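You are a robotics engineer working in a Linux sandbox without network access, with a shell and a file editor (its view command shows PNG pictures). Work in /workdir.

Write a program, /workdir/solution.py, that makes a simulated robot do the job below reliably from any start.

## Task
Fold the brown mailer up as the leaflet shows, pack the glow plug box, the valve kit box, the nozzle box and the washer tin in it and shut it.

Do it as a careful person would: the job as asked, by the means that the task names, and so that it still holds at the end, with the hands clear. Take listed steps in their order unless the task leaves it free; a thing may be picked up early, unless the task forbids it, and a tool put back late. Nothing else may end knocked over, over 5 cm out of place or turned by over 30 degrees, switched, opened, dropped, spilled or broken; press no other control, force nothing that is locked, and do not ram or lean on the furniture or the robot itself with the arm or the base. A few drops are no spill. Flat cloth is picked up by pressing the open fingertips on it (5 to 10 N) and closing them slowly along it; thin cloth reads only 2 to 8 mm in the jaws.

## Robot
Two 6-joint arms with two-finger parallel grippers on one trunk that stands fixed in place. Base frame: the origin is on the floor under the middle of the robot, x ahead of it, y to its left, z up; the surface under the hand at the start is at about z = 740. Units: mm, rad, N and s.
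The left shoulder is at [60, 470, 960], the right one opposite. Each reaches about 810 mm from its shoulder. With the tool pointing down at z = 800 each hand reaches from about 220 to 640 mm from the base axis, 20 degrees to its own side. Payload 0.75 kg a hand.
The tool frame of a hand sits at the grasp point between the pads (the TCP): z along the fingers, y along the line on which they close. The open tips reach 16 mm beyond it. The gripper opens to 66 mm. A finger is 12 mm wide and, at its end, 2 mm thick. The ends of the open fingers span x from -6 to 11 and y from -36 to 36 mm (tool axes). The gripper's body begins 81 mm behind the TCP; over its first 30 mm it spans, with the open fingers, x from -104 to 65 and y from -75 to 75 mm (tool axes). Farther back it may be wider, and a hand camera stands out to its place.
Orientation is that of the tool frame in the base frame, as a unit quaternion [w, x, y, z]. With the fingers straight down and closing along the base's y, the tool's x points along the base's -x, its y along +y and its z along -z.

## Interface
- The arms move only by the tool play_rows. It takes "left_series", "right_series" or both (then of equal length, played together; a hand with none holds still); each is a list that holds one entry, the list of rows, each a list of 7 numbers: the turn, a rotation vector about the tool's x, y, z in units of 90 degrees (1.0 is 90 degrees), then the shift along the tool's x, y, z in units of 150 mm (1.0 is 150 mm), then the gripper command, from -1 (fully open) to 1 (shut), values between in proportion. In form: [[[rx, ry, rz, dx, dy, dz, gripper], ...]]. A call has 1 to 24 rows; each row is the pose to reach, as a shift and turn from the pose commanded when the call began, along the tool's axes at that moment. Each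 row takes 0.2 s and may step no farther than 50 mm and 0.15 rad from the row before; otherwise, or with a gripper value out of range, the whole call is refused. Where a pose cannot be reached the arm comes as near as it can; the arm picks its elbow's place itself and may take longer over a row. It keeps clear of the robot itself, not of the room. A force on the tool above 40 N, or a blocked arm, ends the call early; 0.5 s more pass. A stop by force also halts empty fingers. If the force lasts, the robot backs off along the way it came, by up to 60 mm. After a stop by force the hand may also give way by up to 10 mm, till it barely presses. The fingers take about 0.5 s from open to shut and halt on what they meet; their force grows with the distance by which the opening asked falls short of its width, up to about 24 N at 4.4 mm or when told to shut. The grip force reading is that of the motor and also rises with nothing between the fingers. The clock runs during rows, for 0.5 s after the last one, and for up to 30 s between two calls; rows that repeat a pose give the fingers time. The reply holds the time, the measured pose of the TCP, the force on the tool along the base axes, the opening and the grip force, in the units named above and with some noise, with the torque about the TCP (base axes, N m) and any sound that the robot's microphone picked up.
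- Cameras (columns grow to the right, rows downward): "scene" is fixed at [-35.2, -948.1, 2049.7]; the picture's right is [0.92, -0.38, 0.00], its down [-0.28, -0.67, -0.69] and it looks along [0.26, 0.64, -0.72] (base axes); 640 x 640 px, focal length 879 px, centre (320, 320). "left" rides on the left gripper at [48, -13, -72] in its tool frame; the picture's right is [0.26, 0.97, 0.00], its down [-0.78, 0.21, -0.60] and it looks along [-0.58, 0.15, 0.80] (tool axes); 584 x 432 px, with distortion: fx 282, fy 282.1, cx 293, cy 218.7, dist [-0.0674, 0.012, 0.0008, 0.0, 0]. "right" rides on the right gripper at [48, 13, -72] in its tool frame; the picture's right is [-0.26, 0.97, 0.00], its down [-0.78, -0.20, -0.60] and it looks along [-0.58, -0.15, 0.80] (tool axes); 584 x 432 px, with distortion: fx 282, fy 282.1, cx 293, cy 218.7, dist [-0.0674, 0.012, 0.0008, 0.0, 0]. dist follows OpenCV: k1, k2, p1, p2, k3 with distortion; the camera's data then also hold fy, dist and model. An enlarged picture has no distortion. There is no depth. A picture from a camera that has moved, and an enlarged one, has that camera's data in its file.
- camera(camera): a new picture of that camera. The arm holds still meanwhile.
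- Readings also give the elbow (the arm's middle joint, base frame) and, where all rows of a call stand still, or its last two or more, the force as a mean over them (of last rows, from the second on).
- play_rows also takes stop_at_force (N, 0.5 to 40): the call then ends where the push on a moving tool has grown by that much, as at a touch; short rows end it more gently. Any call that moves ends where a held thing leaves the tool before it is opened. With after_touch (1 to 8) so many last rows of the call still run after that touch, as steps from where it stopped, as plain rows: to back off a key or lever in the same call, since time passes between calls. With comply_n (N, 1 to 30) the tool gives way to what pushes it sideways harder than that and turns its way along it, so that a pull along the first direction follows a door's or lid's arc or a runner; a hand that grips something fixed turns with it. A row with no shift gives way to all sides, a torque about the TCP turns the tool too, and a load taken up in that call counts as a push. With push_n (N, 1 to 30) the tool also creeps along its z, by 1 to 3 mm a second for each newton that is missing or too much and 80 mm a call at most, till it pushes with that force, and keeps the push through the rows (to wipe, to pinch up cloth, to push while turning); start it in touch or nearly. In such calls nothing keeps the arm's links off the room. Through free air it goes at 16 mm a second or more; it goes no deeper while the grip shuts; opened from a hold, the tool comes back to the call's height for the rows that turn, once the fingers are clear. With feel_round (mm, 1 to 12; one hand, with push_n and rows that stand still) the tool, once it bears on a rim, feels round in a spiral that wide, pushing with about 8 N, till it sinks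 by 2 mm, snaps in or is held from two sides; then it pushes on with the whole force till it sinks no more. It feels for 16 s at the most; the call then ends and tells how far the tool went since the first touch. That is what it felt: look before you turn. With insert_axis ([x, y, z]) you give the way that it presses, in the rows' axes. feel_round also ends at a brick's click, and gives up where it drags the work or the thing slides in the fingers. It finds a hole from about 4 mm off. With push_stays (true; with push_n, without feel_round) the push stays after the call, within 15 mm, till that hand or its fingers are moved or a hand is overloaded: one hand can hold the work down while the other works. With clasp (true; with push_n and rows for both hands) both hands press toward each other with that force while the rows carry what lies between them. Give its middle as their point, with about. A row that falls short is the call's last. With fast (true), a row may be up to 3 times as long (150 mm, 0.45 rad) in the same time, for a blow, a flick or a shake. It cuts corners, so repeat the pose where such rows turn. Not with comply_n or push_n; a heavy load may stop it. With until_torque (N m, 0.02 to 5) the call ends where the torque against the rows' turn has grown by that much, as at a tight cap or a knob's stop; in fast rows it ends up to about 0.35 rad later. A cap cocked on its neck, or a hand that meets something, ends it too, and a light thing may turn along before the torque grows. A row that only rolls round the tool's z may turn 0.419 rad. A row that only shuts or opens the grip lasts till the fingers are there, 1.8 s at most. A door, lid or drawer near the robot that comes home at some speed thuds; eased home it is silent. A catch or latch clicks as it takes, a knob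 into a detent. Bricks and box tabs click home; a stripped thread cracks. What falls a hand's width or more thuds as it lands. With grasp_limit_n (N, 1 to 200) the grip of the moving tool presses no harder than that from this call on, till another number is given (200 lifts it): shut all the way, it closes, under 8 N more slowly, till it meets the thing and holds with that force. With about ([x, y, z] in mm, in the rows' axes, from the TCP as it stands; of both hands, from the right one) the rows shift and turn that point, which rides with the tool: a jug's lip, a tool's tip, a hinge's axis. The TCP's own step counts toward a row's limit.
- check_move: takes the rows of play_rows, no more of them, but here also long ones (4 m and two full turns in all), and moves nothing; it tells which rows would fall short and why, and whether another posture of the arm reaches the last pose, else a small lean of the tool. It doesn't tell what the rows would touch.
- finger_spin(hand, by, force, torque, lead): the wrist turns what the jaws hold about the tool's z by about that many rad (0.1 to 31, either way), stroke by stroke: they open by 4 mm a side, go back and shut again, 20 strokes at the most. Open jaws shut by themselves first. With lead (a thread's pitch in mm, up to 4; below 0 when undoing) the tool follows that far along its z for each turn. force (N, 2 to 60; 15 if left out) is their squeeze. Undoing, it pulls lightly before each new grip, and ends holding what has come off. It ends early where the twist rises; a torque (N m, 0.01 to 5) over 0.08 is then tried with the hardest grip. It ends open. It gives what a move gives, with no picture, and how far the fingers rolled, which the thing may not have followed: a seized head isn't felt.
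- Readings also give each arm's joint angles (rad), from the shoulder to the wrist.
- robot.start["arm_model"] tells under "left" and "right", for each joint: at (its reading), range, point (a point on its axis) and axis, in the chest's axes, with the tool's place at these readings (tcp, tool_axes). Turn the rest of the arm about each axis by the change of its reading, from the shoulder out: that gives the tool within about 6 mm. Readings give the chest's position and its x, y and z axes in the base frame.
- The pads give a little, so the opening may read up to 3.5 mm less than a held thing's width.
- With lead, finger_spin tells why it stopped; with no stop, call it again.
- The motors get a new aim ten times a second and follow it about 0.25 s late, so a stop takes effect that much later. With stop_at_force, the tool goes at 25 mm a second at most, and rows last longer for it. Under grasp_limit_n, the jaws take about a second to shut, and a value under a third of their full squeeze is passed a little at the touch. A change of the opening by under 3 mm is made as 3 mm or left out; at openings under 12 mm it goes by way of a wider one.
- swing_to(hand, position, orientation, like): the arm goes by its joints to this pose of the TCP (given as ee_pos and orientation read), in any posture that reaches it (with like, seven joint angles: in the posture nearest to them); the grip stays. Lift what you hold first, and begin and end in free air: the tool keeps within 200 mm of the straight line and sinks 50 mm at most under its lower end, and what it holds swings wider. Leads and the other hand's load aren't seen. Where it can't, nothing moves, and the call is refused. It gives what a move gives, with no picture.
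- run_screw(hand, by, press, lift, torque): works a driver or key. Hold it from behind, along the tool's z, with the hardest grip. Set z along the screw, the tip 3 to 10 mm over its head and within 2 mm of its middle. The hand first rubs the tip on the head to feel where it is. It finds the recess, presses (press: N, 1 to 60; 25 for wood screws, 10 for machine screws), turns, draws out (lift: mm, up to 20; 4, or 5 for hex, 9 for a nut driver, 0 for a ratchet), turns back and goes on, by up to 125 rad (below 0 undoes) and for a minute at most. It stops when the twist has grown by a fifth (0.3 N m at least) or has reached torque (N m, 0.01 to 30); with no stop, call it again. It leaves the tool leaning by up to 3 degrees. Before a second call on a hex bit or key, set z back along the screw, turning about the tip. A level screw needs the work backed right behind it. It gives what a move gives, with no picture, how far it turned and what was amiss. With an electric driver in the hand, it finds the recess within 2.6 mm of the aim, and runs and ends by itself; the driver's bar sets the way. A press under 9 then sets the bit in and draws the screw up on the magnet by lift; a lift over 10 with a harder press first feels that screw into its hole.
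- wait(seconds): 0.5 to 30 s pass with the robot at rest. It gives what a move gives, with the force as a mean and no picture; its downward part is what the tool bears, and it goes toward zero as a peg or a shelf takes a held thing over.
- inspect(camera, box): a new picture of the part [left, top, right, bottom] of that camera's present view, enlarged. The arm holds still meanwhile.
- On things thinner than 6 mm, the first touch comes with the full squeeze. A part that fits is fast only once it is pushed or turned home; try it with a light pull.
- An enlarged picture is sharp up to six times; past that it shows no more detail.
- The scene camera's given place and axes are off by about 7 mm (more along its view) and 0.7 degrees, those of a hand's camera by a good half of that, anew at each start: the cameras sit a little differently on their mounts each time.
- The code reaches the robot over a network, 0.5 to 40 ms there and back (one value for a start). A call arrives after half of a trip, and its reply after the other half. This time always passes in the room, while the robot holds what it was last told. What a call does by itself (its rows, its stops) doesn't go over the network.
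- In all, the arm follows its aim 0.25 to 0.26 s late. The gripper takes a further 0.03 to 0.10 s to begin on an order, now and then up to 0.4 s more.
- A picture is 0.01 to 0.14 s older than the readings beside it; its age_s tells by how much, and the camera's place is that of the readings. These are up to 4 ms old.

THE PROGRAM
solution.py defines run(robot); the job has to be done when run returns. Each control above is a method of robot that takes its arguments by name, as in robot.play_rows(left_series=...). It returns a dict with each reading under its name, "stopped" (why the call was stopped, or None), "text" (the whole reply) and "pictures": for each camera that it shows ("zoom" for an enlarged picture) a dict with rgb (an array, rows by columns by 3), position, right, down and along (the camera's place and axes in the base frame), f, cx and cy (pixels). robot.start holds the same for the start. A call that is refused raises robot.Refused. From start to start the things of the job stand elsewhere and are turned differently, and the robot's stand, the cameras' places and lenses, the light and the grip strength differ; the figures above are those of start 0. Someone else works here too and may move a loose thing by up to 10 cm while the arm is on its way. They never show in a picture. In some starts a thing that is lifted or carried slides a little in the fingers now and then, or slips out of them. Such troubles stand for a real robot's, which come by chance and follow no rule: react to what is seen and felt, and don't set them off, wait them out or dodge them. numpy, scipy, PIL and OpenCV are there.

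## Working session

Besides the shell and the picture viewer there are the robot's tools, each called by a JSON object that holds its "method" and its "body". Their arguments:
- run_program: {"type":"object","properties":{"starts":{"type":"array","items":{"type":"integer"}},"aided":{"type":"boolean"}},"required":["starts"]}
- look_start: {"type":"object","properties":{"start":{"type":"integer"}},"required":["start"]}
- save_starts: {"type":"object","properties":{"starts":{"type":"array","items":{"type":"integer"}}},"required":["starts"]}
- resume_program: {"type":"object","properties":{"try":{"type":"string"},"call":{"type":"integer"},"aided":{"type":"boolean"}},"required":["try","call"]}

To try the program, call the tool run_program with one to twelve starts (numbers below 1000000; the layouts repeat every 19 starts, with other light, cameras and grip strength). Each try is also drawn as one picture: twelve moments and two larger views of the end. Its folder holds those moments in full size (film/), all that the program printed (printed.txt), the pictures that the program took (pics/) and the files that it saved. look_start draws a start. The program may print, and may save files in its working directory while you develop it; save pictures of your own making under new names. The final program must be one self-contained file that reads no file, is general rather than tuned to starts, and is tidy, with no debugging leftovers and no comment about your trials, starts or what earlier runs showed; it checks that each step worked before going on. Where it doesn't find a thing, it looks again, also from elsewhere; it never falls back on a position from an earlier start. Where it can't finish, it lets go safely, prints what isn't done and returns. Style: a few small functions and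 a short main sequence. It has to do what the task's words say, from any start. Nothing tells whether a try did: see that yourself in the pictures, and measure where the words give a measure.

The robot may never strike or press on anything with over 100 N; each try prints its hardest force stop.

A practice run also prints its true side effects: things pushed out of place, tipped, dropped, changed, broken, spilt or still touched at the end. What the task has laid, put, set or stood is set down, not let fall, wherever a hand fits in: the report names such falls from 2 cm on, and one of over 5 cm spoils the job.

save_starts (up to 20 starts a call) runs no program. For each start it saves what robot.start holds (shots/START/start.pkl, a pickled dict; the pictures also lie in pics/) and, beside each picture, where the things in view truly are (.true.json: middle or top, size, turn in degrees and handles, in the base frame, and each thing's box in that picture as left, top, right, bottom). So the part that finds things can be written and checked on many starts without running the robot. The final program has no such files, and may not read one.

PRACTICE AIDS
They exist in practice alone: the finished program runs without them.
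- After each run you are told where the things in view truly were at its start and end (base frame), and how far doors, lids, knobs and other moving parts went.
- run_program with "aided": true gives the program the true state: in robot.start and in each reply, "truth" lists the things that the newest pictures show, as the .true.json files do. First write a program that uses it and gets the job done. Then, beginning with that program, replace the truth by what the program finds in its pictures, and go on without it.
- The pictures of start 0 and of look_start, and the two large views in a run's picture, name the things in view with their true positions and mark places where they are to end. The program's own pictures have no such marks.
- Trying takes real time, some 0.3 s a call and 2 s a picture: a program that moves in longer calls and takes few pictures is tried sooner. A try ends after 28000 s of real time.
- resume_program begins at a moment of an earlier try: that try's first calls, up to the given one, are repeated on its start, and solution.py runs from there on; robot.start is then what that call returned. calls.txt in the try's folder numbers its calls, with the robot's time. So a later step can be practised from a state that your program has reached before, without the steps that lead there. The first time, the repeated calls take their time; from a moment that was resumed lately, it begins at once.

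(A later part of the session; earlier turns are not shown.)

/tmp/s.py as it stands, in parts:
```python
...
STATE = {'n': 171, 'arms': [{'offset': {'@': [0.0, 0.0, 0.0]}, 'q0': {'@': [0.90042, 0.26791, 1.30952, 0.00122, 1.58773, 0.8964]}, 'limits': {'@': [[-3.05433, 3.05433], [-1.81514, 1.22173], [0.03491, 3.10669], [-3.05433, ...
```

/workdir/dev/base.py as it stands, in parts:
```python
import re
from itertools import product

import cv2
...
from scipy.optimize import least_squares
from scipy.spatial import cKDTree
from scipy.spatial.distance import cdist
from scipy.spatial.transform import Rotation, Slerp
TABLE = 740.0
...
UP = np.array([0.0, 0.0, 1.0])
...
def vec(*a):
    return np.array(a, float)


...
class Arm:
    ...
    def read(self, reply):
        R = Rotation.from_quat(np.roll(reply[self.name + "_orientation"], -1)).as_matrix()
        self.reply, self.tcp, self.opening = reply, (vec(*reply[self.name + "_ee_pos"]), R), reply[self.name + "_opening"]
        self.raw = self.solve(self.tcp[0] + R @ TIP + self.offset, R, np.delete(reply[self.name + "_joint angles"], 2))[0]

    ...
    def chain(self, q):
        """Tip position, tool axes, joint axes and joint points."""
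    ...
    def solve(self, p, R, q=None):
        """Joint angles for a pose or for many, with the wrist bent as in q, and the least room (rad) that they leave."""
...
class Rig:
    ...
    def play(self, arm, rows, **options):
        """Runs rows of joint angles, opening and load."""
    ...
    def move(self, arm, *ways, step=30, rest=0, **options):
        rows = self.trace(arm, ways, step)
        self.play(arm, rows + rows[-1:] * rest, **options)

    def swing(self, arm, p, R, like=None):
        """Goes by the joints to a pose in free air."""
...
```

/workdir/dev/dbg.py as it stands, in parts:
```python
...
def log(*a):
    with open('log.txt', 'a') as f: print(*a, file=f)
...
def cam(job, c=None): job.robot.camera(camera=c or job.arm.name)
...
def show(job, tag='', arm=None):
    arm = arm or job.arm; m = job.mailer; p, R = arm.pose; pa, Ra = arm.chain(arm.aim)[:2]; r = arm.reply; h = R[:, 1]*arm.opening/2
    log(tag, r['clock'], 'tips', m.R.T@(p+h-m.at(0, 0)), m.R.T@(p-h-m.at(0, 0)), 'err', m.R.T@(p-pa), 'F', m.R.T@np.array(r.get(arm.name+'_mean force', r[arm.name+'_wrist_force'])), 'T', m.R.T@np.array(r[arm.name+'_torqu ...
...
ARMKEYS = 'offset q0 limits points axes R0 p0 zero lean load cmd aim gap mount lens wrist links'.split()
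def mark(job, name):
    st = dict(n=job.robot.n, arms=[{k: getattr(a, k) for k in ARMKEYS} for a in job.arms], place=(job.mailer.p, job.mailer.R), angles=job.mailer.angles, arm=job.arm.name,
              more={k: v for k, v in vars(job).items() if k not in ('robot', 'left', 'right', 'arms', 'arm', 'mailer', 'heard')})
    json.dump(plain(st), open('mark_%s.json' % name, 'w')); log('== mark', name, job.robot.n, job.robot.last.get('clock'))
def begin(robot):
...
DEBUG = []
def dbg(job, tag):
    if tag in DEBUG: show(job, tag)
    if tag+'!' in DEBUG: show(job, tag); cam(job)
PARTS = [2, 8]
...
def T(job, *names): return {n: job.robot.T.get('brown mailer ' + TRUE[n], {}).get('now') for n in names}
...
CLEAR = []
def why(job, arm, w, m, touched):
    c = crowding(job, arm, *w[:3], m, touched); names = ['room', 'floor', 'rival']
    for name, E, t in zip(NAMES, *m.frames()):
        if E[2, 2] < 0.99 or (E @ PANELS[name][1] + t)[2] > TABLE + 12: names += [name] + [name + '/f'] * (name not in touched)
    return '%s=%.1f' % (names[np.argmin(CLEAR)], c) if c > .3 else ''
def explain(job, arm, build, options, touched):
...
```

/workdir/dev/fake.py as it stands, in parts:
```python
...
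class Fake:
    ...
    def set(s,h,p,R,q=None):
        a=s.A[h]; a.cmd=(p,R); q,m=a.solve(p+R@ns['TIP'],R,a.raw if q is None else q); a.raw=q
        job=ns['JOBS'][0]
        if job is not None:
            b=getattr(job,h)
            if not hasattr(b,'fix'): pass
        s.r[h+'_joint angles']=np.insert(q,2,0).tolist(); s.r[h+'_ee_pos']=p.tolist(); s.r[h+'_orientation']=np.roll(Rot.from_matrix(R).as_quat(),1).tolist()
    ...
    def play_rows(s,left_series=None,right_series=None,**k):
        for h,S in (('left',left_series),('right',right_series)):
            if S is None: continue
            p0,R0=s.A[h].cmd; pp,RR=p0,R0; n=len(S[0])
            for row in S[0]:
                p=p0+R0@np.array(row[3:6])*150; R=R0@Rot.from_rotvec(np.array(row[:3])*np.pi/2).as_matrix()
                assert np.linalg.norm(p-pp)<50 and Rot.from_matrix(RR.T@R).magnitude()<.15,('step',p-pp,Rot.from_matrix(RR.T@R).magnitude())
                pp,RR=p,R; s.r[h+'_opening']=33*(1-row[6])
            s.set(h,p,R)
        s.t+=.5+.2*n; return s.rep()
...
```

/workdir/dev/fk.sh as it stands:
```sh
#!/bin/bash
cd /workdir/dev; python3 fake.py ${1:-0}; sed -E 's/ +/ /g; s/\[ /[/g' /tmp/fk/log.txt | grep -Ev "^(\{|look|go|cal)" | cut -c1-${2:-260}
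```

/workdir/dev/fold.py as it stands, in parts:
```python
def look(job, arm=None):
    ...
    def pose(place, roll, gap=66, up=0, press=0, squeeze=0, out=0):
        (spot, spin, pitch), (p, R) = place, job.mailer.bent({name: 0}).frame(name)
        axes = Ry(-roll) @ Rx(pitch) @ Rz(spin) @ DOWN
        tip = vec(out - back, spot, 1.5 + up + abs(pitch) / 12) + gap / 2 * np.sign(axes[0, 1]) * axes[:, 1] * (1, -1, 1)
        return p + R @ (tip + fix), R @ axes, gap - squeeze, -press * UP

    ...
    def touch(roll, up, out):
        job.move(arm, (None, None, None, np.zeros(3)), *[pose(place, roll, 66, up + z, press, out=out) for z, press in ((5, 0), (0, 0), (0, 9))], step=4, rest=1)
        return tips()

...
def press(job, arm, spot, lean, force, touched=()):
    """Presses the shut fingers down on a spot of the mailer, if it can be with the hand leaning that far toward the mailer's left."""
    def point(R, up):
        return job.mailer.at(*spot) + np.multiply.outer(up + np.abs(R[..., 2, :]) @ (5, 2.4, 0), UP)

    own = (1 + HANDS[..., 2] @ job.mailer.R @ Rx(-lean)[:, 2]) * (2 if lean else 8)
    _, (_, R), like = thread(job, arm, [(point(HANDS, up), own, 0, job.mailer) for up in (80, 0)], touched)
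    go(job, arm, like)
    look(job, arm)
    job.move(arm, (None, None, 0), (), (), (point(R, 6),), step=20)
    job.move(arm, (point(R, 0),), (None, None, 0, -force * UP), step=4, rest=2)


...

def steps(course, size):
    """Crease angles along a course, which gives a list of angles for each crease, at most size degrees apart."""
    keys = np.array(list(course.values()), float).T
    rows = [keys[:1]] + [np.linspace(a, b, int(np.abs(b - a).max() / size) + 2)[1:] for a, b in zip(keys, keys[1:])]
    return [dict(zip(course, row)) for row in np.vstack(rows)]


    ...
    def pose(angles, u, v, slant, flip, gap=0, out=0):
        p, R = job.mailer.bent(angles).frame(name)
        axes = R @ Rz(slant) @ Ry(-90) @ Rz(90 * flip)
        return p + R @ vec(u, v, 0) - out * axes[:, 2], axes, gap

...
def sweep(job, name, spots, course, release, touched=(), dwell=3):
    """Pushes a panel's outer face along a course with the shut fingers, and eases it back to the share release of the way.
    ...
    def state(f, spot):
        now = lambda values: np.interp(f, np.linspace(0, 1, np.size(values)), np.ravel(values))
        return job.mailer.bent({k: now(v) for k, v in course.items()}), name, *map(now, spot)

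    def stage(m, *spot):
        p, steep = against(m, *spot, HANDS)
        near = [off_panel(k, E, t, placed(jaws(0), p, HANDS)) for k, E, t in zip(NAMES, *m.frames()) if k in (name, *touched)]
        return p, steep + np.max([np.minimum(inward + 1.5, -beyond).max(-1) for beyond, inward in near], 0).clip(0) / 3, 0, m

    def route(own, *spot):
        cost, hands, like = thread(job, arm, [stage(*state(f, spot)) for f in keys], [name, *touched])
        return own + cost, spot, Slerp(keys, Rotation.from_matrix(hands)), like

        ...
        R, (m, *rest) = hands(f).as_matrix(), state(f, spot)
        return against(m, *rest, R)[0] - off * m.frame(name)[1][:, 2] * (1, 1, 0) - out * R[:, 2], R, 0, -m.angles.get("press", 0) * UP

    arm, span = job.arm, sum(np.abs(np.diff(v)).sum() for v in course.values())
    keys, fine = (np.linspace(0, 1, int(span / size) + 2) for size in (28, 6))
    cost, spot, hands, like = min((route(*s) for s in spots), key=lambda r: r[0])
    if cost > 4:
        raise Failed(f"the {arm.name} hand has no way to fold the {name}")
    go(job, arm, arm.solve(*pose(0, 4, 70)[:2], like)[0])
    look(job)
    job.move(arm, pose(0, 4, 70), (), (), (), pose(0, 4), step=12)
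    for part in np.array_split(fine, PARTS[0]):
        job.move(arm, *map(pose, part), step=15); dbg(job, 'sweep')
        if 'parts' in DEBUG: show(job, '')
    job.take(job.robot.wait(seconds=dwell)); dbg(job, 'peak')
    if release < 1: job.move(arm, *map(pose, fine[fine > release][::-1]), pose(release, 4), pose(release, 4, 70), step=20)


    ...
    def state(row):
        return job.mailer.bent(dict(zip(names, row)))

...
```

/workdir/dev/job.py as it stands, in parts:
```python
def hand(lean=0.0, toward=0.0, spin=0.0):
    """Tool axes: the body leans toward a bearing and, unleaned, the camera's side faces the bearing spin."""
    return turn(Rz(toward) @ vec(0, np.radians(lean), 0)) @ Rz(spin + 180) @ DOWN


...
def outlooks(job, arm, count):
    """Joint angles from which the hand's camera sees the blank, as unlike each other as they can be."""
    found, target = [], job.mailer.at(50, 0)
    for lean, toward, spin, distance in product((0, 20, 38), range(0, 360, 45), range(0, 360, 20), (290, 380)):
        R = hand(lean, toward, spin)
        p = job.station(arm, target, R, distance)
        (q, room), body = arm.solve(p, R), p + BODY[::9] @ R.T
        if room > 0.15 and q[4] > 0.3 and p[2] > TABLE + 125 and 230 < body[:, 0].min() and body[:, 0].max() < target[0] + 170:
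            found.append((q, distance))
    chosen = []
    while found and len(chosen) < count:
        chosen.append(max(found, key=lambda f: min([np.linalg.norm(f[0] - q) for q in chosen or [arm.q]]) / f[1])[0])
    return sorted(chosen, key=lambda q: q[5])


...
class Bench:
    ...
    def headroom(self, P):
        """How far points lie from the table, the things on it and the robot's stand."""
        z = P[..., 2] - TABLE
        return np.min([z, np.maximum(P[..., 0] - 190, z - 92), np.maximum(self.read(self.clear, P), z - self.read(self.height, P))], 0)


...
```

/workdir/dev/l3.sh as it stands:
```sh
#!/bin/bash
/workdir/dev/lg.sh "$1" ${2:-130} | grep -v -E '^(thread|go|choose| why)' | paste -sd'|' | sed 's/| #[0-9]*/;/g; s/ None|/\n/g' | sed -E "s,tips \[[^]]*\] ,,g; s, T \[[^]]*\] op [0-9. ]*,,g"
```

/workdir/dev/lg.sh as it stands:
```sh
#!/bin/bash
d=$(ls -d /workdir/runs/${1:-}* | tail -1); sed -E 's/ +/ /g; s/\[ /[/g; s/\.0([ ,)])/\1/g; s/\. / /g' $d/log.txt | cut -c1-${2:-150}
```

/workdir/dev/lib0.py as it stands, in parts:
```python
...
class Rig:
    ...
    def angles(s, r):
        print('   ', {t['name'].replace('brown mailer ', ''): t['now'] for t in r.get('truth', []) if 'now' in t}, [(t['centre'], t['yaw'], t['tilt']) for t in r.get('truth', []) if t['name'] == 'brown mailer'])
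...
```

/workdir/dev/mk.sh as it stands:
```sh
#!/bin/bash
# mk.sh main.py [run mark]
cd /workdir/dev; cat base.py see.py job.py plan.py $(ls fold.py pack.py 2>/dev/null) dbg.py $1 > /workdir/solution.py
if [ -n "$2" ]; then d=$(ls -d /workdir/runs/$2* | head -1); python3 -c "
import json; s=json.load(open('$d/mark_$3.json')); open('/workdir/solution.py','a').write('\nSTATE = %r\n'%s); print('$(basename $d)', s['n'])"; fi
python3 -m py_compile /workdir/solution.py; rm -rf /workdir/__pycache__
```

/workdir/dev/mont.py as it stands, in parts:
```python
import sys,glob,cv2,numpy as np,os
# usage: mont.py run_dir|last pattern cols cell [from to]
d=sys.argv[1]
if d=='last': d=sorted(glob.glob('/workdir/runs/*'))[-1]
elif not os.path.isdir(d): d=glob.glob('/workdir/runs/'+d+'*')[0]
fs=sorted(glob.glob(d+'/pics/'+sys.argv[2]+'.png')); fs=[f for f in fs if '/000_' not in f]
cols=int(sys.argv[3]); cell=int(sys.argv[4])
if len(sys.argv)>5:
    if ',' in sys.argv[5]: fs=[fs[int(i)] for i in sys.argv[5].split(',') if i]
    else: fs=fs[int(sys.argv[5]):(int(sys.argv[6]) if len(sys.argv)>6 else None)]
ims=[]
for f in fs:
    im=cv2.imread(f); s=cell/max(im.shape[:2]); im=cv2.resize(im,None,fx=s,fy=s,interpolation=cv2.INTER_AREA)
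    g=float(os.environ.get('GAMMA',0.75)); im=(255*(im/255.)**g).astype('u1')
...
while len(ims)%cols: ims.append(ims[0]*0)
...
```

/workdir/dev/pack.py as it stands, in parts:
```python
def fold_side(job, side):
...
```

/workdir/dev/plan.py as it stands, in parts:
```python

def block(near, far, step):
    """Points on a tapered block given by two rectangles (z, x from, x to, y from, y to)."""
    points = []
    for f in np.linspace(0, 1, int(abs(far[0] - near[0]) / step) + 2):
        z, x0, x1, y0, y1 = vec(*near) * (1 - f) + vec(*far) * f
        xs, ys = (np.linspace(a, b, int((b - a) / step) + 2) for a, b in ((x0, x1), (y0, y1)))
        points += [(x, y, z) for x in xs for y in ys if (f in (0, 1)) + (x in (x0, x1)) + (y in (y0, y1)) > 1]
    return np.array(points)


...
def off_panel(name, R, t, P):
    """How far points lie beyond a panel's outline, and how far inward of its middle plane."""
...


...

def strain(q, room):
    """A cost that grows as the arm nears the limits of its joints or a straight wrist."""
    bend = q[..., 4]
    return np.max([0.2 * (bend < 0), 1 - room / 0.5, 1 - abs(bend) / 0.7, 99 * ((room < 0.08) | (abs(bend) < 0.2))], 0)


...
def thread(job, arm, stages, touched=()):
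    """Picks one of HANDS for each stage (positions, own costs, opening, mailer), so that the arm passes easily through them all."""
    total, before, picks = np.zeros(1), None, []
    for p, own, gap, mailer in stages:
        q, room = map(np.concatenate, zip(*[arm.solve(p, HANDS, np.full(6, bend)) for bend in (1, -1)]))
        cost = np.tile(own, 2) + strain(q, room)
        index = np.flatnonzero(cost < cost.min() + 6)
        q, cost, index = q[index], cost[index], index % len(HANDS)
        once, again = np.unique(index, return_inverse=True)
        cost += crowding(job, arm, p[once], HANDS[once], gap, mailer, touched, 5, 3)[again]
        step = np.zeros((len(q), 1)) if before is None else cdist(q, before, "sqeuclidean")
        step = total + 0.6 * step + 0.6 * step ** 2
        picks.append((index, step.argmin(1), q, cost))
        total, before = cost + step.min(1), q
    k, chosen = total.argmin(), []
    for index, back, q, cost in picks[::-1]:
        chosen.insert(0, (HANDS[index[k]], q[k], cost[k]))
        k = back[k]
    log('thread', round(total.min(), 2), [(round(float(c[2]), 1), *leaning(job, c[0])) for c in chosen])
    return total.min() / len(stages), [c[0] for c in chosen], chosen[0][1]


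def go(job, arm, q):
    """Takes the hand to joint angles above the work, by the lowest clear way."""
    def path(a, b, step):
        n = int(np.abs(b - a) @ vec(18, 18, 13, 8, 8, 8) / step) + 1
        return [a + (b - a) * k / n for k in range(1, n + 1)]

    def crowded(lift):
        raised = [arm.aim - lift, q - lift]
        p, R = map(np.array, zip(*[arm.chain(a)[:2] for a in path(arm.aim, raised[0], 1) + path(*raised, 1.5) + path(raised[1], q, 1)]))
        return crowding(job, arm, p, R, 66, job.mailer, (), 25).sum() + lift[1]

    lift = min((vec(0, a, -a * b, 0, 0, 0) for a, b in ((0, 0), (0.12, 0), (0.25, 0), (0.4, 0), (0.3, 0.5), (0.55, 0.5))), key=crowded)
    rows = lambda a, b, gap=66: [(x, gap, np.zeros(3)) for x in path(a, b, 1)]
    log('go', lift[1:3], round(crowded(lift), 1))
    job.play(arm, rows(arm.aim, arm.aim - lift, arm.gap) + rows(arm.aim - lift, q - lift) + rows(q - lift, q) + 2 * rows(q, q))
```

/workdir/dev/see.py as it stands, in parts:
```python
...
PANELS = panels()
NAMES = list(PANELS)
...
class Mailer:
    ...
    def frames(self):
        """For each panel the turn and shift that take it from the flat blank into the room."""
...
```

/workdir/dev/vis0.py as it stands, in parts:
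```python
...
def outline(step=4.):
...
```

```bash
cd /workdir/runs; for d in $(ls -d * | tail -6); do echo $d $(ls -l --time-style=full-iso $d/{solution.py,log.txt} | awk '{print substr($7,1,8)}') $(grep -c '^cal' $d/log.txt) $(grep -c '^miss' $d/log.txt) $(tail -1 $d/calls.txt); done
```

```text
069_start11 01:21:55 01:20:52 14 0 33 42.0 s swing_to
069_start12 01:21:50 01:20:51 14 0 33 39.9 s swing_to
069_start13 01:21:49 01:20:53 14 0 33 33.1 s swing_to
069_start4 01:21:03 01:20:52 2 0 9 8.0 s camera
069_start5 01:22:09 01:21:08 14 0 33 40.4 s swing_to
069_start7 01:22:07 01:21:08 14 0 33 38.8 s swing_to
```

```bash
cd /workdir/runs; ls 068_start0/film; tail -14 068_start0/calls.txt | paste -sd' '; python3 -c "
from PIL import Image
import glob
fs=sorted(glob.glob('068_start0/film/*.png')); ims=[Image.open(f) for f in fs]; print([i.size for i in ims][-5:])
W=Image.new('RGB',(1200,800))
for k,i in enumerate(ims[-6:]): W.paste(i.resize((400,400)),(k%3*400,k//3*400))
W.save('/workdir/pics/m.png')"
```

```text
00_688s.png
01_688s.png
02_727s.png
03_727s.png
04_727s.png
05_766s.png
06_766s.png
07_809s.png
08_809s.png
09_809s.png
10_850s.png
11_850s.png
364 803.3 s play_rows 365 808.7 s play_rows 366 812.4 s play_rows 367 812.4 s camera 368 815.0 s play_rows 369 820.3 s play_rows 370 822.9 s play_rows 371 826.4 s wait 372 830.9 s play_rows 373 837.2 s play_rows 374 842.5 s play_rows 375 848.0 s play_rows 376 849.8 s play_rows 377 849.8 s camera
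[(640, 400), (640, 400), (640, 400), (640, 400), (640, 400)]
```

View /workdir/pics/m.png

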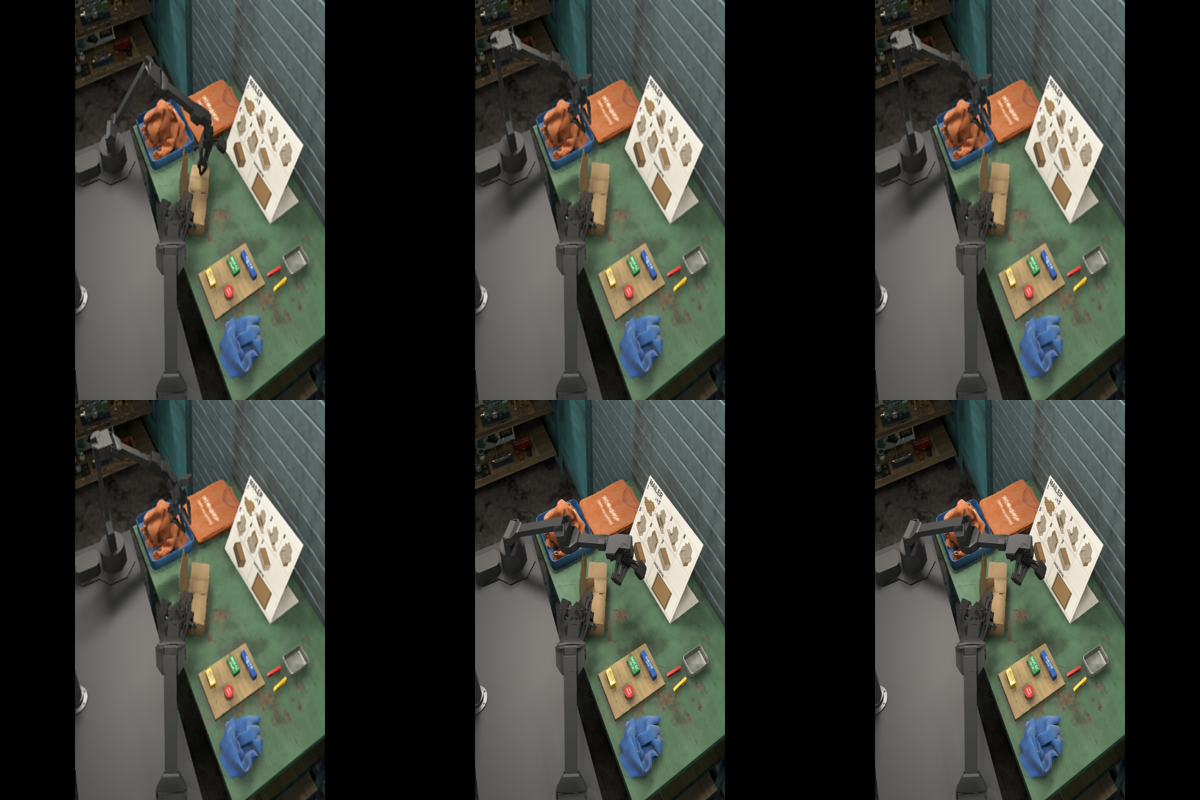

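```bash
cd /workdir/dev; python3 - <<'E'
s=open('plan.py').read()
s=s.replace("    lift = min((vec(0, a,","    mark(job, str(job.robot.n), True)\n    lift = min((vec(0, a,")
open('plan.py','w').write(s)
s=open('dbg.py').read()
s=s.replace("def mark(job, name):","def mark(job, name, quiet=False):").replace("log('== mark', name, job.robot.n, job.robot.last.get('clock'))","log('@%s' % name) if quiet else log('== mark', name, job.robot.n, job.robot.last.get('clock'))")
open('dbg.py','w').write(s)
s=open('fold.py').read()
s=s.replace("""dbg(job, 'sweep')
        if 'parts' in DEBUG: show(job, '')""","""dbg(job, 'sweep')
        if 'parts' in DEBUG: show(job, ''); cam(job)""")
open('fold.py','w').write(s)
E
cat > m13.py <<'E'
def run(robot):
    STATE['n'] = 367
    job = begin(robot); L, Rt = job.arms; m = job.mailer; PARTS[0] = 8; DEBUG.append('parts')
    job.swing(L, L.pose[0] + 5 * UP, L.pose[1], L.q); m.angles.update(innerR=33, back=88, front=88)
    sweep(job, 'back earR', [(0, (42, 38), -16)], {'back earR': (-12, 160)}, 0.5)
E
./mk.sh m13.py 068 turned
```

```text
068_start0 342
```

{"method": "resume_program", "body": {"try": "068_start0", "call": 367, "aided": true}}

```text
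start 0: the program ran to its end; ended at 838 s after 22 calls; force stops 0; side effects: mailer left dust is still touched; mailer left roll is still touched; picture: runs/070_start0/film.png
truly, at the start (base frame, mm): brown mailer middle [368.0, 226.0, 741.0], turned -86.0 degrees; glow plug box middle [544.0, -130.0, 762.0], turned -83.0 degrees; brown mailer inside top [372.0, 227.0, 743.0], turned -86.0 degrees; valve kit box middle [478.0, -105.0, 761.0], turned -83.0 degrees; nozzle box middle [362.0, -106.0, 762.0], turned -89.0 degrees; washer tin middle [418.0, -182.0, 761.0], turned -86.0 degrees; spares board middle [452.0, -137.0, 746.0], turned -86.0 degrees; blue cloth middle [396.0, -345.0, 758.0], its own corners [[513.0, -305.0, 751.0], [476.0, -386.0, 741.0], [299.0, -335.0, 741.0], [396.0, -254.0, 748.0]], 26% lying open; brown mailer right front ear middle [294.0, 108.0, 741.0], turned to -0.0 degrees (shut 90.0, open 0.0); brown mailer right outer wall middle [376.0, 104.0, 741.0], turned to -0.0 degrees (shut 90.0, open 0.0); brown mailer right wall top middle [378.0, 72.0, 741.0], turned to 0.0 degrees (shut 90.0, open 0.0); brown mailer front wall middle [285.0, 221.0, 741.0], turned to 0.0 degrees (shut 90.0, open 0.0); brown mailer right inner wall middle [380.0, 40.0, 741.0], turned to 0.0 degrees (shut 90.0, open 0.0); brown mailer right back ear middle [456.0, 118.0, 741.0], turned to 0.0 degrees (shut 90.0, open 0.0); brown mailer back wall middle [451.0, 232.0, 741.0], turned to -0.0 degrees (shut 90.0, open 0.0); brown mailer left front ear middle [279.0, 335.0, 741.0], turned to -0.0 degrees (shut 90.0, open 0.0)
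truly, at the end (base frame, mm): brown mailer middle [384.0, 184.0, 742.0], turned 70.0 degrees; glow plug box middle [544.0, -130.0, 762.0], turned -83.0 degrees; valve kit box middle [478.0, -105.0, 761.0], turned -83.0 degrees; nozzle box middle [362.0, -106.0, 762.0], turned -89.0 degrees; washer tin middle [418.0, -182.0, 761.0], turned -86.0 degrees; brown mailer left wall top middle [353.0, 99.0, 799.0], turned to 94.7 degrees (shut 90.0, open 0.0); brown mailer left outer wall middle [352.0, 96.0, 771.0], turned to 89.5 degrees (shut 90.0, open 0.0); brown mailer left inner wall middle [354.0, 102.0, 771.0], turned to 84.5 degrees (shut 90.0, open 0.0); brown mailer left lid wing middle [292.0, 107.0, 852.0], turned to 2.2 degrees (shut 90.0, open 0.0); brown mailer right front ear middle [476.0, 271.0, 771.0], turned to -0.8 degrees (shut 90.0, open 0.0); brown mailer right inner wall middle [447.0, 354.0, 760.0], turned to 33.4 degrees (shut 90.0, open 0.0); brown mailer right lid wing middle [376.0, 286.0, 855.0], turned to 54.4 degrees (shut 90.0, open 0.0); brown mailer right wall top middle [438.0, 329.0, 744.0], turned to 1.3 degrees (shut 90.0, open 0.0); brown mailer right back ear middle [385.0, 297.0, 771.0], turned to 45.3 degrees (shut 90.0, open 0.0); brown mailer right outer wall middle [427.0, 299.0, 743.0], turned to -0.0 degrees (shut 90.0, open 0.0); brown mailer back wall middle [332.0, 203.0, 771.0], turned to 87.3 degrees (shut 90.0, open 0.0)
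truly, parts that move: brown mailer right front ear turns from 90 (shut) to 0 (open) degrees: -0 at the start, -0.8 to -0 on the way, -0.8 at the end; brown mailer right outer wall turns from 90 (shut) to 0 (open) degrees: -0 at the start, -4 to 0.1 on the way, -0 at the end; brown mailer right wall top turns from 90 (shut) to 0 (open) degrees: 0 at the start, -0.3 to 3.6 on the way, 1.3 at the end; brown mailer front wall turns from 90 (shut) to 0 (open) degrees: 0 at the start, 0 to 88 on the way, 88 at the end; brown mailer right inner wall turns from 90 (shut) to 0 (open) degrees: 0 at the start, 0 to 70.4 on the way, 33.4 at the end; brown mailer right back ear turns from 90 (shut) to 0 (open) degrees: 0 at the start, -0.9 to 73 on the way, 45.3 at the end; brown mailer back wall turns from 90 (shut) to 0 (open) degrees: -0 at the start, -0 to 88 on the way, 87.3 at the end; brown mailer left front ear turns from 90 (shut) to 0 (open) degrees: -0 at the start, -0 to 90.1 on the way, 89.5 at the end
```

```bash
cd /workdir/dev; ./lg.sh "" 130 | grep -v thread; python3 mont.py last '*left.png' 4 300 2 10;  ls -l --time-style=full-iso ../runs/070*/ | awk '{print $7,$9}' | cut -c1-8,19- | paste -sd' '
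```

```text
 #368 LWT=95 LOW=90 LIW=85 LBE=90 LFE=90 BW=88 x=400 y=173 z=742 yaw=150
@368
go [0 0.] 0.0
look 0.71 167 [-1 2.4 -0.8] -0.1 F=82 B=88 FE=90 BE=93 O=89 T=81 I=99 I=35
 #371 RIW=33
 #372 RBE=9
 820 tips [56.5 -128 14 ] [56.5 -128 14 ] err [-0.4 0.5 -0.4] F [4.2 1.5 2.1] T [1.1 -0.4 1.2] op 0 17.2
 #374 RBE=31
 821.3 tips [41.3 -125.9 14.8] [41.3 -125.9 14.8] err [0.1 -0.9 -0.2] F [6.3 2.5 3 ] T [-1 0.6 0.4] op 0 17.3
 #376 RBE=53
 823.3 tips [27.9 -119.3 15.9] [27.9 -119.3 15.9] err [-1 -2.7 0.5] F [1.6 -1.3 -4.1] T [-0.7 1.2 -0 ] op 0 17.1
 824.8 tips [19.8 -122.9 18.7] [19.8 -122.9 18.7] err [-1.2 -18.7 3 ] F [3.7 -8.6 1.5] T [7.8 -2 -2.3] op 0 16.9
 #380 RBE=68
 826.1 tips [16.8 -113 19 ] [16.8 -113 19 ] err [-1.8 -23.2 3.3] F [6.7 -8.1 5.2] T [6.8 -0.7 -1.7] op 0 17.0
 #382 RBE=73
 827.5 tips [20.1 -107.3 20.1] [20.1 -107.3 20.1] err [-2.2 -31.6 4.5] F [-7.4 -15.6 0 ] T [11 -3 -4.4] op 0 16.8
 #384 x=395
 828.6 tips [25.1 -106.3 19.1] [25.1 -106.3 19.1] err [-3.8 -39.7 3.7] F [6.4 -16.3 5.5] T [17 0.4 -5.5] op 0 16.5
 #386 LLW=3 RBE=46 FW=88 x=384 y=183 yaw=160
 829.8 tips [36.6 -61.4 16.7] [36.6 -61.4 16.7] err [-1.9 -1 1.6] F [6 0.1 2.4] T [1.2 -0.2 -0.7] op 0 16.9
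 #389 RLW=54
  00:00:00 calls.txt 01:28:03 film 00:00:00 film.png 01:27:26 log.txt 01:26:34 mark_368.json 01:26:39 ov_370.jpg 01:27:13 pics 01:23:12 printed.txt 01:23:12 solution.pyTraceback (most recent call last):
  File "/workdir/dev/mont.py", line 17, in <module>
    cv2.imwrite('/workdir/pics/m.png',np.vstack([np.hstack(ims[i:i+cols]) for i in range(0,len(ims),cols)])); print(len(fs),d)
                                      ~~~~~~~~~^^^^^^^^^^^^^^^^^^^^^^^^^^^^^^^^^^^^^^^^^^^^^^^^^^^^^^^^^^^^
    return _nx.concatenate(arrs, 0, dtype=dtype, casting=casting)
           ~~~~~~~~~~~~~~~^^^^^^^^^^^^^^^^^^^^^^^^^^^^^^^^^^^^^^^
ValueError: need at least one array to concatenate
```

View /workdir/pics/m.png

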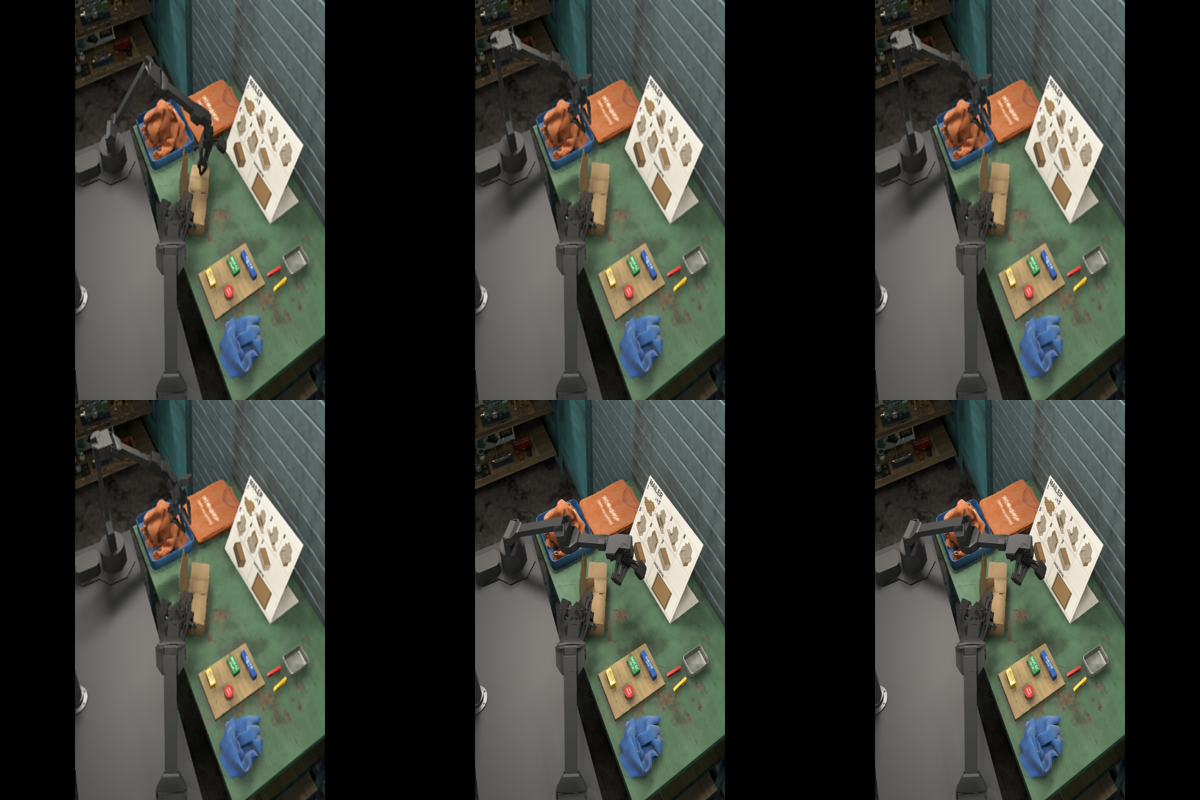

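```bash
cd /workdir/dev; python3 - <<'E'
s=open('plan.py').read()
a=s.index('def block('); b=s.index('def strain(')
s=s[:a]+'''def dots(outline, step=8):
    """Points spread over a panel and along its outline."""
    grid = product(*[np.arange(a + step / 2, b, step) for a, b in zip(outline.min(0), outline.max(0))])
    rim = [p for a, b in zip(outline, np.roll(outline, -1, 0)) for p in np.linspace(a, b, int(np.linalg.norm(b - a) / step) + 1, endpoint=False)]
    return np.array([(*p, 1.5) for p in rim + [p for p in grid if cv2.pointPolygonTest(outline.astype("f4"), p, True) > 3]])


DOTS = [dots(panel[3]) for panel in PANELS.values()]
BLOCKS = np.array([[(-22, 17), (-75, 75), (-115, -88)], [(17, 61), (-25, 25), (-108, -87)],
                   [(-40, 25), (-30, 30), (-265, -113)], [(-115, -40), (-24, 24), (-153, -112)]], "f4")
BODY = np.array([p for block in BLOCKS for p in product(*[np.linspace(a, b, int((b - a) / 60) + 2) for a, b in block])])
HANDS = np.array([hand(lean, toward, spin) for lean in (0, 14, 28, 40, 50, 62, 75) for toward in range(0, 360 if lean else 1, 20 if lean > 20 else 45)
                  for spin in range(0, 360, 15)])


def jaws(gap):
    """The corners of the fingers."""
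    return np.array([(x, s * (y + gap / 2), z) for z, xs, ys in ((0, (-5, 5), (0, 2.4)), (-62, (-28, 20), (5, 27))) for x in xs for y in ys for s in (1, -1)])


def placed(points, p, R):
    return np.asarray(p)[..., None, :] + points @ np.swapaxes(R, -1, -2)


def cloud(mailer, names):
    """Points on those parts of the named panels that stand above the table."""
    P = np.vstack([D @ R.T + t for name, D, R, t in zip(NAMES, DOTS, *mailer.frames()) if name in names] + [UP * 9999])
    return P[P[:, 2] > TABLE + 8]


def seen_from(p, R, P):
    """The x, y and z of points in the tool's axes, for one pose or for many."""
    return [R[..., k].astype("f4") @ P.T.astype("f4") - (R[..., k] * p).sum(-1, keepdims=True).astype("f4") for k in range(3)]


def off_body(p, R, P):
    """How near the points come to the hand's body."""
    x, y, z = seen_from(p, R, P)
    return np.min([np.maximum(np.maximum(abs(x - m[0]) - h[0], abs(y - m[1]) - h[1]), abs(z - m[2]) - h[2]).min(-1)
                   for m, h in zip(BLOCKS.mean(2), np.ptp(BLOCKS, axis=2) / 2)], 0)


def off_fingers(p, R, gap, P):
    """How near the points come to the fingers."""
    far = np.linalg.norm(P - np.reshape(p, (-1, 3)).mean(0), axis=1) - np.ptp(np.reshape(p, (-1, 3)), axis=0).max()
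    x, y, z = seen_from(p, R, P[far <= max(110, far.min())])
    f = (z / -62).clip(0, 1)
    return np.maximum(np.maximum(abs(x + 4 * f) - 5 - 19 * f, abs(abs(y) - gap / 2 - 1.2 - 14.8 * f) - 1.2 - 9.8 * f), abs(z + 44) - 44).min(-1)


def crowding(job, arm, p, R, gap, mailer, touched=(), berth=5):
    """A cost for each pose that grows as the hand nears the room's things, the other hand and panels it is not to touch."""
    other, wide = job.right if arm is job.left else job.left, max(12, berth)
    rival = placed(np.vstack([BODY, jaws(other.opening)]), *other.pose)
    clear = [(job.bench.headroom(placed(BODY, p, R)).min(-1) - 4) / 18,
             job.bench.headroom(placed(jaws(gap), p, R)).min(-1) / berth + 1.2 * (berth < 6),
             np.minimum(off_body(p, R, rival), off_fingers(p, R, gap, rival)) / 25 - 0.5,
             off_body(p, R, cloud(mailer, NAMES)[::2]) / wide - 0.4,
             off_fingers(p, R, gap, cloud(mailer, set(NAMES) - set(touched))) / berth - 0.3]
    CLEAR[:] = clear
    return 4 * (1 - np.min(clear, 0).clip(-1, 1)) ** 2


'''+s[b:]
s=s.replace("mailer, touched, 5, 3)[again]","mailer, touched)[again]")
open('plan.py','w').write(s)
s=open('job.py').read()
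s=s.replace("BODY[::9]","BODY")
open('job.py','w').write(s)
s=open('base.py').read()
s=s.replace("from scipy.spatial import cKDTree\n","")
open('base.py','w').write(s)
s=open('dbg.py').read()
a=s.index("    c = crowding(job, arm, *w[:3], m, touched); names"); b=s.index("    return '%s=%.1f' % (names[np.argmin")
s=s[:a]+"""    c = crowding(job, arm, *w[:3], m, touched); names = ['room', 'floor', 'rival']
    names += [min(NAMES, key=lambda n: off_body(*w[:2], cloud(m, [n]))), min(set(NAMES) - set(touched), key=lambda n: off_fingers(*w[:3], cloud(m, [n]))) + '/f']
"""+s[b:]
open('dbg.py','w').write(s)
s=open('fold.py').read()
s=s.replace("""        near = [off_panel(k, E, t, placed(jaws(0), p, HANDS)) for k, E, t in zip(NAMES, *m.frames()) if k in (name, *touched)]
        return p, steep + np.max([np.minimum(inward + 1.5, -beyond).max(-1) for beyond, inward in near], 0).clip(0) / 3, 0, m
""","""        return p - out * HANDS[..., 2], steep + (0.5 - off_fingers(p, HANDS, 0, cloud(m, [name, *touched]))).clip(0) / 2, 0, m
""").replace("def stage(m, *spot):","def stage(m, *spot, out=0):")
s=s.replace("""        cost, hands, like = thread(job, arm, [stage(*state(f, spot)) for f in keys], [name, *touched])
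        return own + cost, spot, Slerp(keys, Rotation.from_matrix(hands)), like""","""        cost, hands, like = thread(job, arm, [stage(*state(0, spot), out=70)] + [stage(*state(f, spot)) for f in keys], [name, *touched])
        return own + cost, spot, Slerp(keys, Rotation.from_matrix(hands[1:])), like""")
s=s.replace("""    go(job, arm, arm.solve(*pose(0, 4, 70)[:2], like)[0])
    look(job)
    job.move(arm, pose(0, 4, 70), (), (), (), pose(0, 4), step=12)""","""    go(job, arm, like)
    look(job)
    job.move(arm, (None, None, 0), (), (), pose(0, 4, 20), pose(0, 4), step=14)""")
s=s.replace("""    if release < 1: job.move(arm, *map(pose, fine[fine > release][::-1]), pose(release, 4), pose(release, 4, 70), step=20)""","""    job.move(arm, *map(pose, fine[fine > release][::-2]), pose(release, 4), step=20)
    withdraw(job, arm, 70)""")
s=s.replace("(None, None, 0, -force * UP), step=4, rest=2)","(None, None, 0, job.mailer.R @ vec(0, -lean * spot[2] / 700, -force)), step=4, rest=2)")
s=s.replace('''def steps(course''','''def withdraw(job, arm, distance):
    """Draws the hand back along its fingers, or as nearly so as the arm can."""
    p, R = arm.chain(arm.aim)[:2]
    for way in (-R[:, 2], (UP - R[:, 2]) / 1.7, UP):
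        with suppress(Failed):
            return job.move(arm, (p - 15 * R[:, 2],), (p + distance * way,))


def steps(course''')
open('fold.py','w').write(s)
s=open('base.py').read()
s=s.replace("import re\n","import re\nfrom contextlib import suppress\n")
open('base.py','w').write(s)
E
cat > m13.py <<'E'
def run(robot):
    import time
    job = begin(robot); L, Rt = job.arms; m = job.mailer; PARTS[0] = 1; m.angles.update(back=88, front=88)
    press(job, Rt, (0, 87, 62), 45, 24, ["topL", "innerL", "outerL", "front earL", "back earL"]); t = time.process_time()
    fold_side(job, 'R'); cam(job, 'scene'); mark(job, 'box'); log('cpu', time.process_time() - t)
E
./mk.sh m13.py 068 carried; ./fk.sh 0 260 | grep -E 'ok|FAIL|thread|choose|why|cpu'
```

```text
068_start0 336
ok 0 75 calls 10 pics 207 s
thread 0.6 [(0.2, 28, 91, -179), (0.4, 28, 91, -179)]
choose 2.4 [44, -4, -90, 8]
choose 2.22 [44, -4, -90, 8]
thread 5.92 [(0.3, 28, -49, 76), (0.9, 28, -69, 76), (0.5, 40, -89, 46), (0.6, 40, -109, 46), (0.6, 40, -129, 31), (0.4, 40, -129, 31), (0.5, 28, -149, 1), (0.5, 40, -149, 1), (0.6, 40, -169, 1)]
thread 5.34 [(0.7, 40, 111, 1), (0.7, 28, 131, 1), (0.6, 28, -129, 16), (0.3, 28, -109, 16), (0.0, 28, -89, 16), (0.0, 28, -89, 16), (0.1, 28, -89, 1), (0.4, 28, -89, -29), (1.2, 28, -69, 1)]
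choose 1.77 [37, -15, -24, 1]
choose 2.78 [-11, -15, 0, 1]
choose 1.2 [-12, 10, -1]
thread 0.45 [(0.0, 0, -88, 76), (0.3, 14, 167, 61)]
cpu 8.098504409999999
```

```bash
cd /workdir/dev; python3 - <<'E'
s=open('plan.py').read()
a=s.index('def go(')
s=s[:a]+'''def go(job, arm, q, gap=66):
    """Takes the hand to joint angles above the work, by the lowest clear way."""
    def leg(a, b, step):
        n = int(max(np.abs(b - a)[:5] @ vec(500, 500, 400, 200, 240), np.abs(b - a).sum() * 200) / step) + 1
        return [a + (b - a) * k / n for k in range(1, n + 1)]

    def path(lift, step):
        return leg(arm.aim, arm.aim - lift, step / 2) + leg(arm.aim - lift, q - lift, step) + leg(q - lift, q, step / 2)

    def crowded(lift):
        p, R = map(np.array, zip(*[arm.chain(a)[:2] for a in path(lift, 40)]))
        return crowding(job, arm, p, R, max(gap, arm.gap), job.mailer, (), 25).sum() + lift[1]

    mark(job, str(job.robot.n), True)
    lift = min((vec(0, a, -a * b, 0, 0, 0) for a, b in ((0, 0), (0.12, 0), (0.25, 0), (0.4, 0), (0.3, 0.5), (0.55, 0.5))), key=crowded)
    log('go', lift[1:3], round(crowded(lift), 1), len(path(lift, 70)))
    rows = [(a, arm.gap if k < 2 else gap, np.zeros(3)) for k, a in enumerate(path(lift, 70) + [q] * 2)]
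    job.play(arm, rows, fast=True)
'''
open('plan.py','w').write(s)
s=open('fold.py').read()
s=s.replace("""    go(job, arm, like)
    look(job)
    job.move(arm, (None, None, 0), (), (), pose(0, 4, 20)""","""    go(job, arm, like, 0)
    look(job)
    job.move(arm, pose(0, 4, 20)""")
s=s.replace("""    go(job, arm, like)
    look(job, arm)
    job.move(arm, (None, None, 0), (), (), (point(R, 6),), step=20)""","""    go(job, arm, like, 0)
    look(job, arm)
    job.move(arm, (point(R, 20), R), (point(R, 6),), step=20)""")
open('fold.py','w').write(s)
s=open('fake.py').read()
s=s.replace("assert np.linalg.norm(p-pp)<50 and Rot.from_matrix(RR.T@R).magnitude()<.15,","assert np.linalg.norm(p-pp)<50*(3 if k.get('fast') else 1) and Rot.from_matrix(RR.T@R).magnitude()<.15*(3 if k.get('fast') else 1),")
open('fake.py','w').write(s)
E
./mk.sh m13.py 068 carried; ./fk.sh 0 260 | grep -E 'ok|FAIL|cpu'; grep ^go /tmp/fk/log.txt | paste -sd' '
```

```text
068_start0 336
ok 0 68 calls 10 pics 161 s
cpu 8.34497503
go [0. 0.] 0.0 25 go [ 0.1 -0. ] 0.2 18 go [ 0.1 -0. ] 1.0 5 go [ 0.4 -0. ] 11.4 26 go [ 0.1 -0. ] 0.1 9 go [ 0.1 -0. ] 0.2 16 go [0. 0.] 0.0 13 go [ 0.2 -0. ] 1.9 24 go [ 0.4 -0. ] 14.0 18
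```

{"method": "resume_program", "body": {"try": "068_start0", "call": 336, "aided": true}}

```text
start 0: the program ran to its end; ended at 906 s after 78 calls; force stops 0; side effects: mailer left roll is still touched; picture: runs/071_start0/film.png
truly, at the start (base frame, mm): brown mailer middle [368.0, 226.0, 741.0], turned -86.0 degrees; glow plug box middle [544.0, -130.0, 762.0], turned -83.0 degrees; brown mailer inside top [372.0, 227.0, 743.0], turned -86.0 degrees; valve kit box middle [478.0, -105.0, 761.0], turned -83.0 degrees; nozzle box middle [362.0, -106.0, 762.0], turned -89.0 degrees; washer tin middle [418.0, -182.0, 761.0], turned -86.0 degrees; spares board middle [452.0, -137.0, 746.0], turned -86.0 degrees; blue cloth middle [396.0, -345.0, 758.0], its own corners [[513.0, -305.0, 751.0], [476.0, -386.0, 741.0], [299.0, -335.0, 741.0], [396.0, -254.0, 748.0]], 26% lying open; brown mailer right front ear middle [294.0, 108.0, 741.0], turned to -0.0 degrees (shut 90.0, open 0.0); brown mailer right outer wall middle [376.0, 104.0, 741.0], turned to -0.0 degrees (shut 90.0, open 0.0); brown mailer right wall top middle [378.0, 72.0, 741.0], turned to 0.0 degrees (shut 90.0, open 0.0); brown mailer front wall middle [285.0, 221.0, 741.0], turned to 0.0 degrees (shut 90.0, open 0.0); brown mailer right inner wall middle [380.0, 40.0, 741.0], turned to 0.0 degrees (shut 90.0, open 0.0); brown mailer right back ear middle [456.0, 118.0, 741.0], turned to 0.0 degrees (shut 90.0, open 0.0); brown mailer back wall middle [451.0, 232.0, 741.0], turned to -0.0 degrees (shut 90.0, open 0.0); brown mailer left front ear middle [279.0, 335.0, 741.0], turned to -0.0 degrees (shut 90.0, open 0.0)
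truly, at the end (base frame, mm): brown mailer middle [396.0, 167.0, 742.0], turned 60.0 degrees; glow plug box middle [544.0, -130.0, 762.0], turned -83.0 degrees; brown mailer inside top [392.0, 169.0, 743.0], turned 60.0 degrees; valve kit box middle [478.0, -105.0, 761.0], turned -83.0 degrees; nozzle box middle [362.0, -106.0, 762.0], turned -89.0 degrees; washer tin middle [418.0, -182.0, 761.0], turned -86.0 degrees; brown mailer left wall top middle [351.0, 89.0, 799.0], turned to 95.0 degrees (shut 90.0, open 0.0); brown mailer left inner wall middle [353.0, 92.0, 770.0], turned to 85.2 degrees (shut 90.0, open 0.0); brown mailer left outer wall middle [350.0, 86.0, 771.0], turned to 89.6 degrees (shut 90.0, open 0.0); brown mailer left back ear middle [324.0, 105.0, 770.0], turned to 89.5 degrees (shut 90.0, open 0.0); brown mailer left front ear middle [377.0, 74.0, 769.0], turned to 89.5 degrees (shut 90.0, open 0.0); brown mailer left lid wing middle [293.0, 107.0, 852.0], turned to -1.2 degrees (shut 90.0, open 0.0); brown mailer right lid wing middle [396.0, 286.0, 852.0], turned to 0.0 degrees (shut 90.0, open 0.0); brown mailer back wall middle [348.0, 195.0, 771.0], turned to 88.1 degrees (shut 90.0, open 0.0); brown mailer lid middle [345.0, 197.0, 852.0], turned to -1.4 degrees (shut 90.0, open 0.0); brown mailer front wall middle [443.0, 141.0, 770.0], turned to 90.7 degrees (shut 90.0, open 0.0)
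truly, parts that move: brown mailer right front ear turns from 90 (shut) to 0 (open) degrees: -0 at the start, -0.8 to 154.7 on the way, 88.4 at the end; brown mailer right outer wall turns from 90 (shut) to 0 (open) degrees: -0 at the start, -0 to 0.1 on the way, 0 at the end; brown mailer right wall top turns from 90 (shut) to 0 (open) degrees: 0 at the start, -0.3 to 0 on the way, -0.2 at the end; brown mailer front wall turns from 90 (shut) to 0 (open) degrees: 0 at the start, 0 to 90.7 on the way, 90.7 at the end; brown mailer right inner wall turns from 90 (shut) to 0 (open) degrees: 0 at the start, 0 to 0.4 on the way, 0.3 at the end; brown mailer right back ear turns from 90 (shut) to 0 (open) degrees: 0 at the start, -0.9 to 0 on the way, -0.9 at the end; brown mailer back wall turns from 90 (shut) to 0 (open) degrees: -0 at the start, -0 to 88.1 on the way, 88.1 at the end; brown mailer left front ear turns from 90 (shut) to 0 (open) degrees: -0 at the start, -0 to 89.9 on the way, 89.5 at the end
```

```bash
cd /workdir/dev; ./l3.sh | sed -E 's/ F=8[0-9] B=[^|;]*//g'
```

```text
@336; LWT=84 LIW=95 LOW=90 LBE=90 LFE=90 BW=88 FW=88 x=400 y=175 z=741 yaw=150|look 0.59 96 [-1.8 -1.3 -0.8] 0.6; LWT=91 LIW=89 x=396 y=168|@341|look 0.28 17 [0.7 1 -1.5] -0|lifter [-0.2 0.5 2 ]|lifter [-0.2 -0.8 0.7]; LWT=94 LIW=86|@352|look 0.07 4 [-0.8 -0 -0 ] -0.2|@361|look 0.42 41 [0 3 -0.6] 0.4 F=90 B=88 FE=90 BE=92 O=91 T=81 I=99 I=35|@370|look 0.79 49 [-2.4 0.7 -0.1] 0.5; RFE=82; RFE=154; RFE=88|== mark earsR 378 833.8|@378|look 0.32 19 [0.9 -3.5 -0.1] -0|gripped 0.0|[92 3 28.]|@387|look 0.35 53 [2.4 2.8 0.3] -0.5|gripped 0.0|[64 58 0.]|== mark twR 397 875.7|@397|look 0.38 43 [-0.1 2 1 ] -0.1|pinch 892.1 [-9.4 -82.1 21.3] err [2.7 5.1 -0.5] F [1 2.7 0.6]|down 893.6 [-8.9 -81.6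 19.1] err [3.3 5.6 -2.9] F [-0.8 2.5 11.9]|@408; FW=91|look 0.45 41 [1 3.1 0.3] -0.4 F=90 B=88 FE=90 BE=92 O=87 T=80 I=99 FE=88 BE=88 O=91 T=90 I=90|== mark box 414
cpu 6.662346123
```

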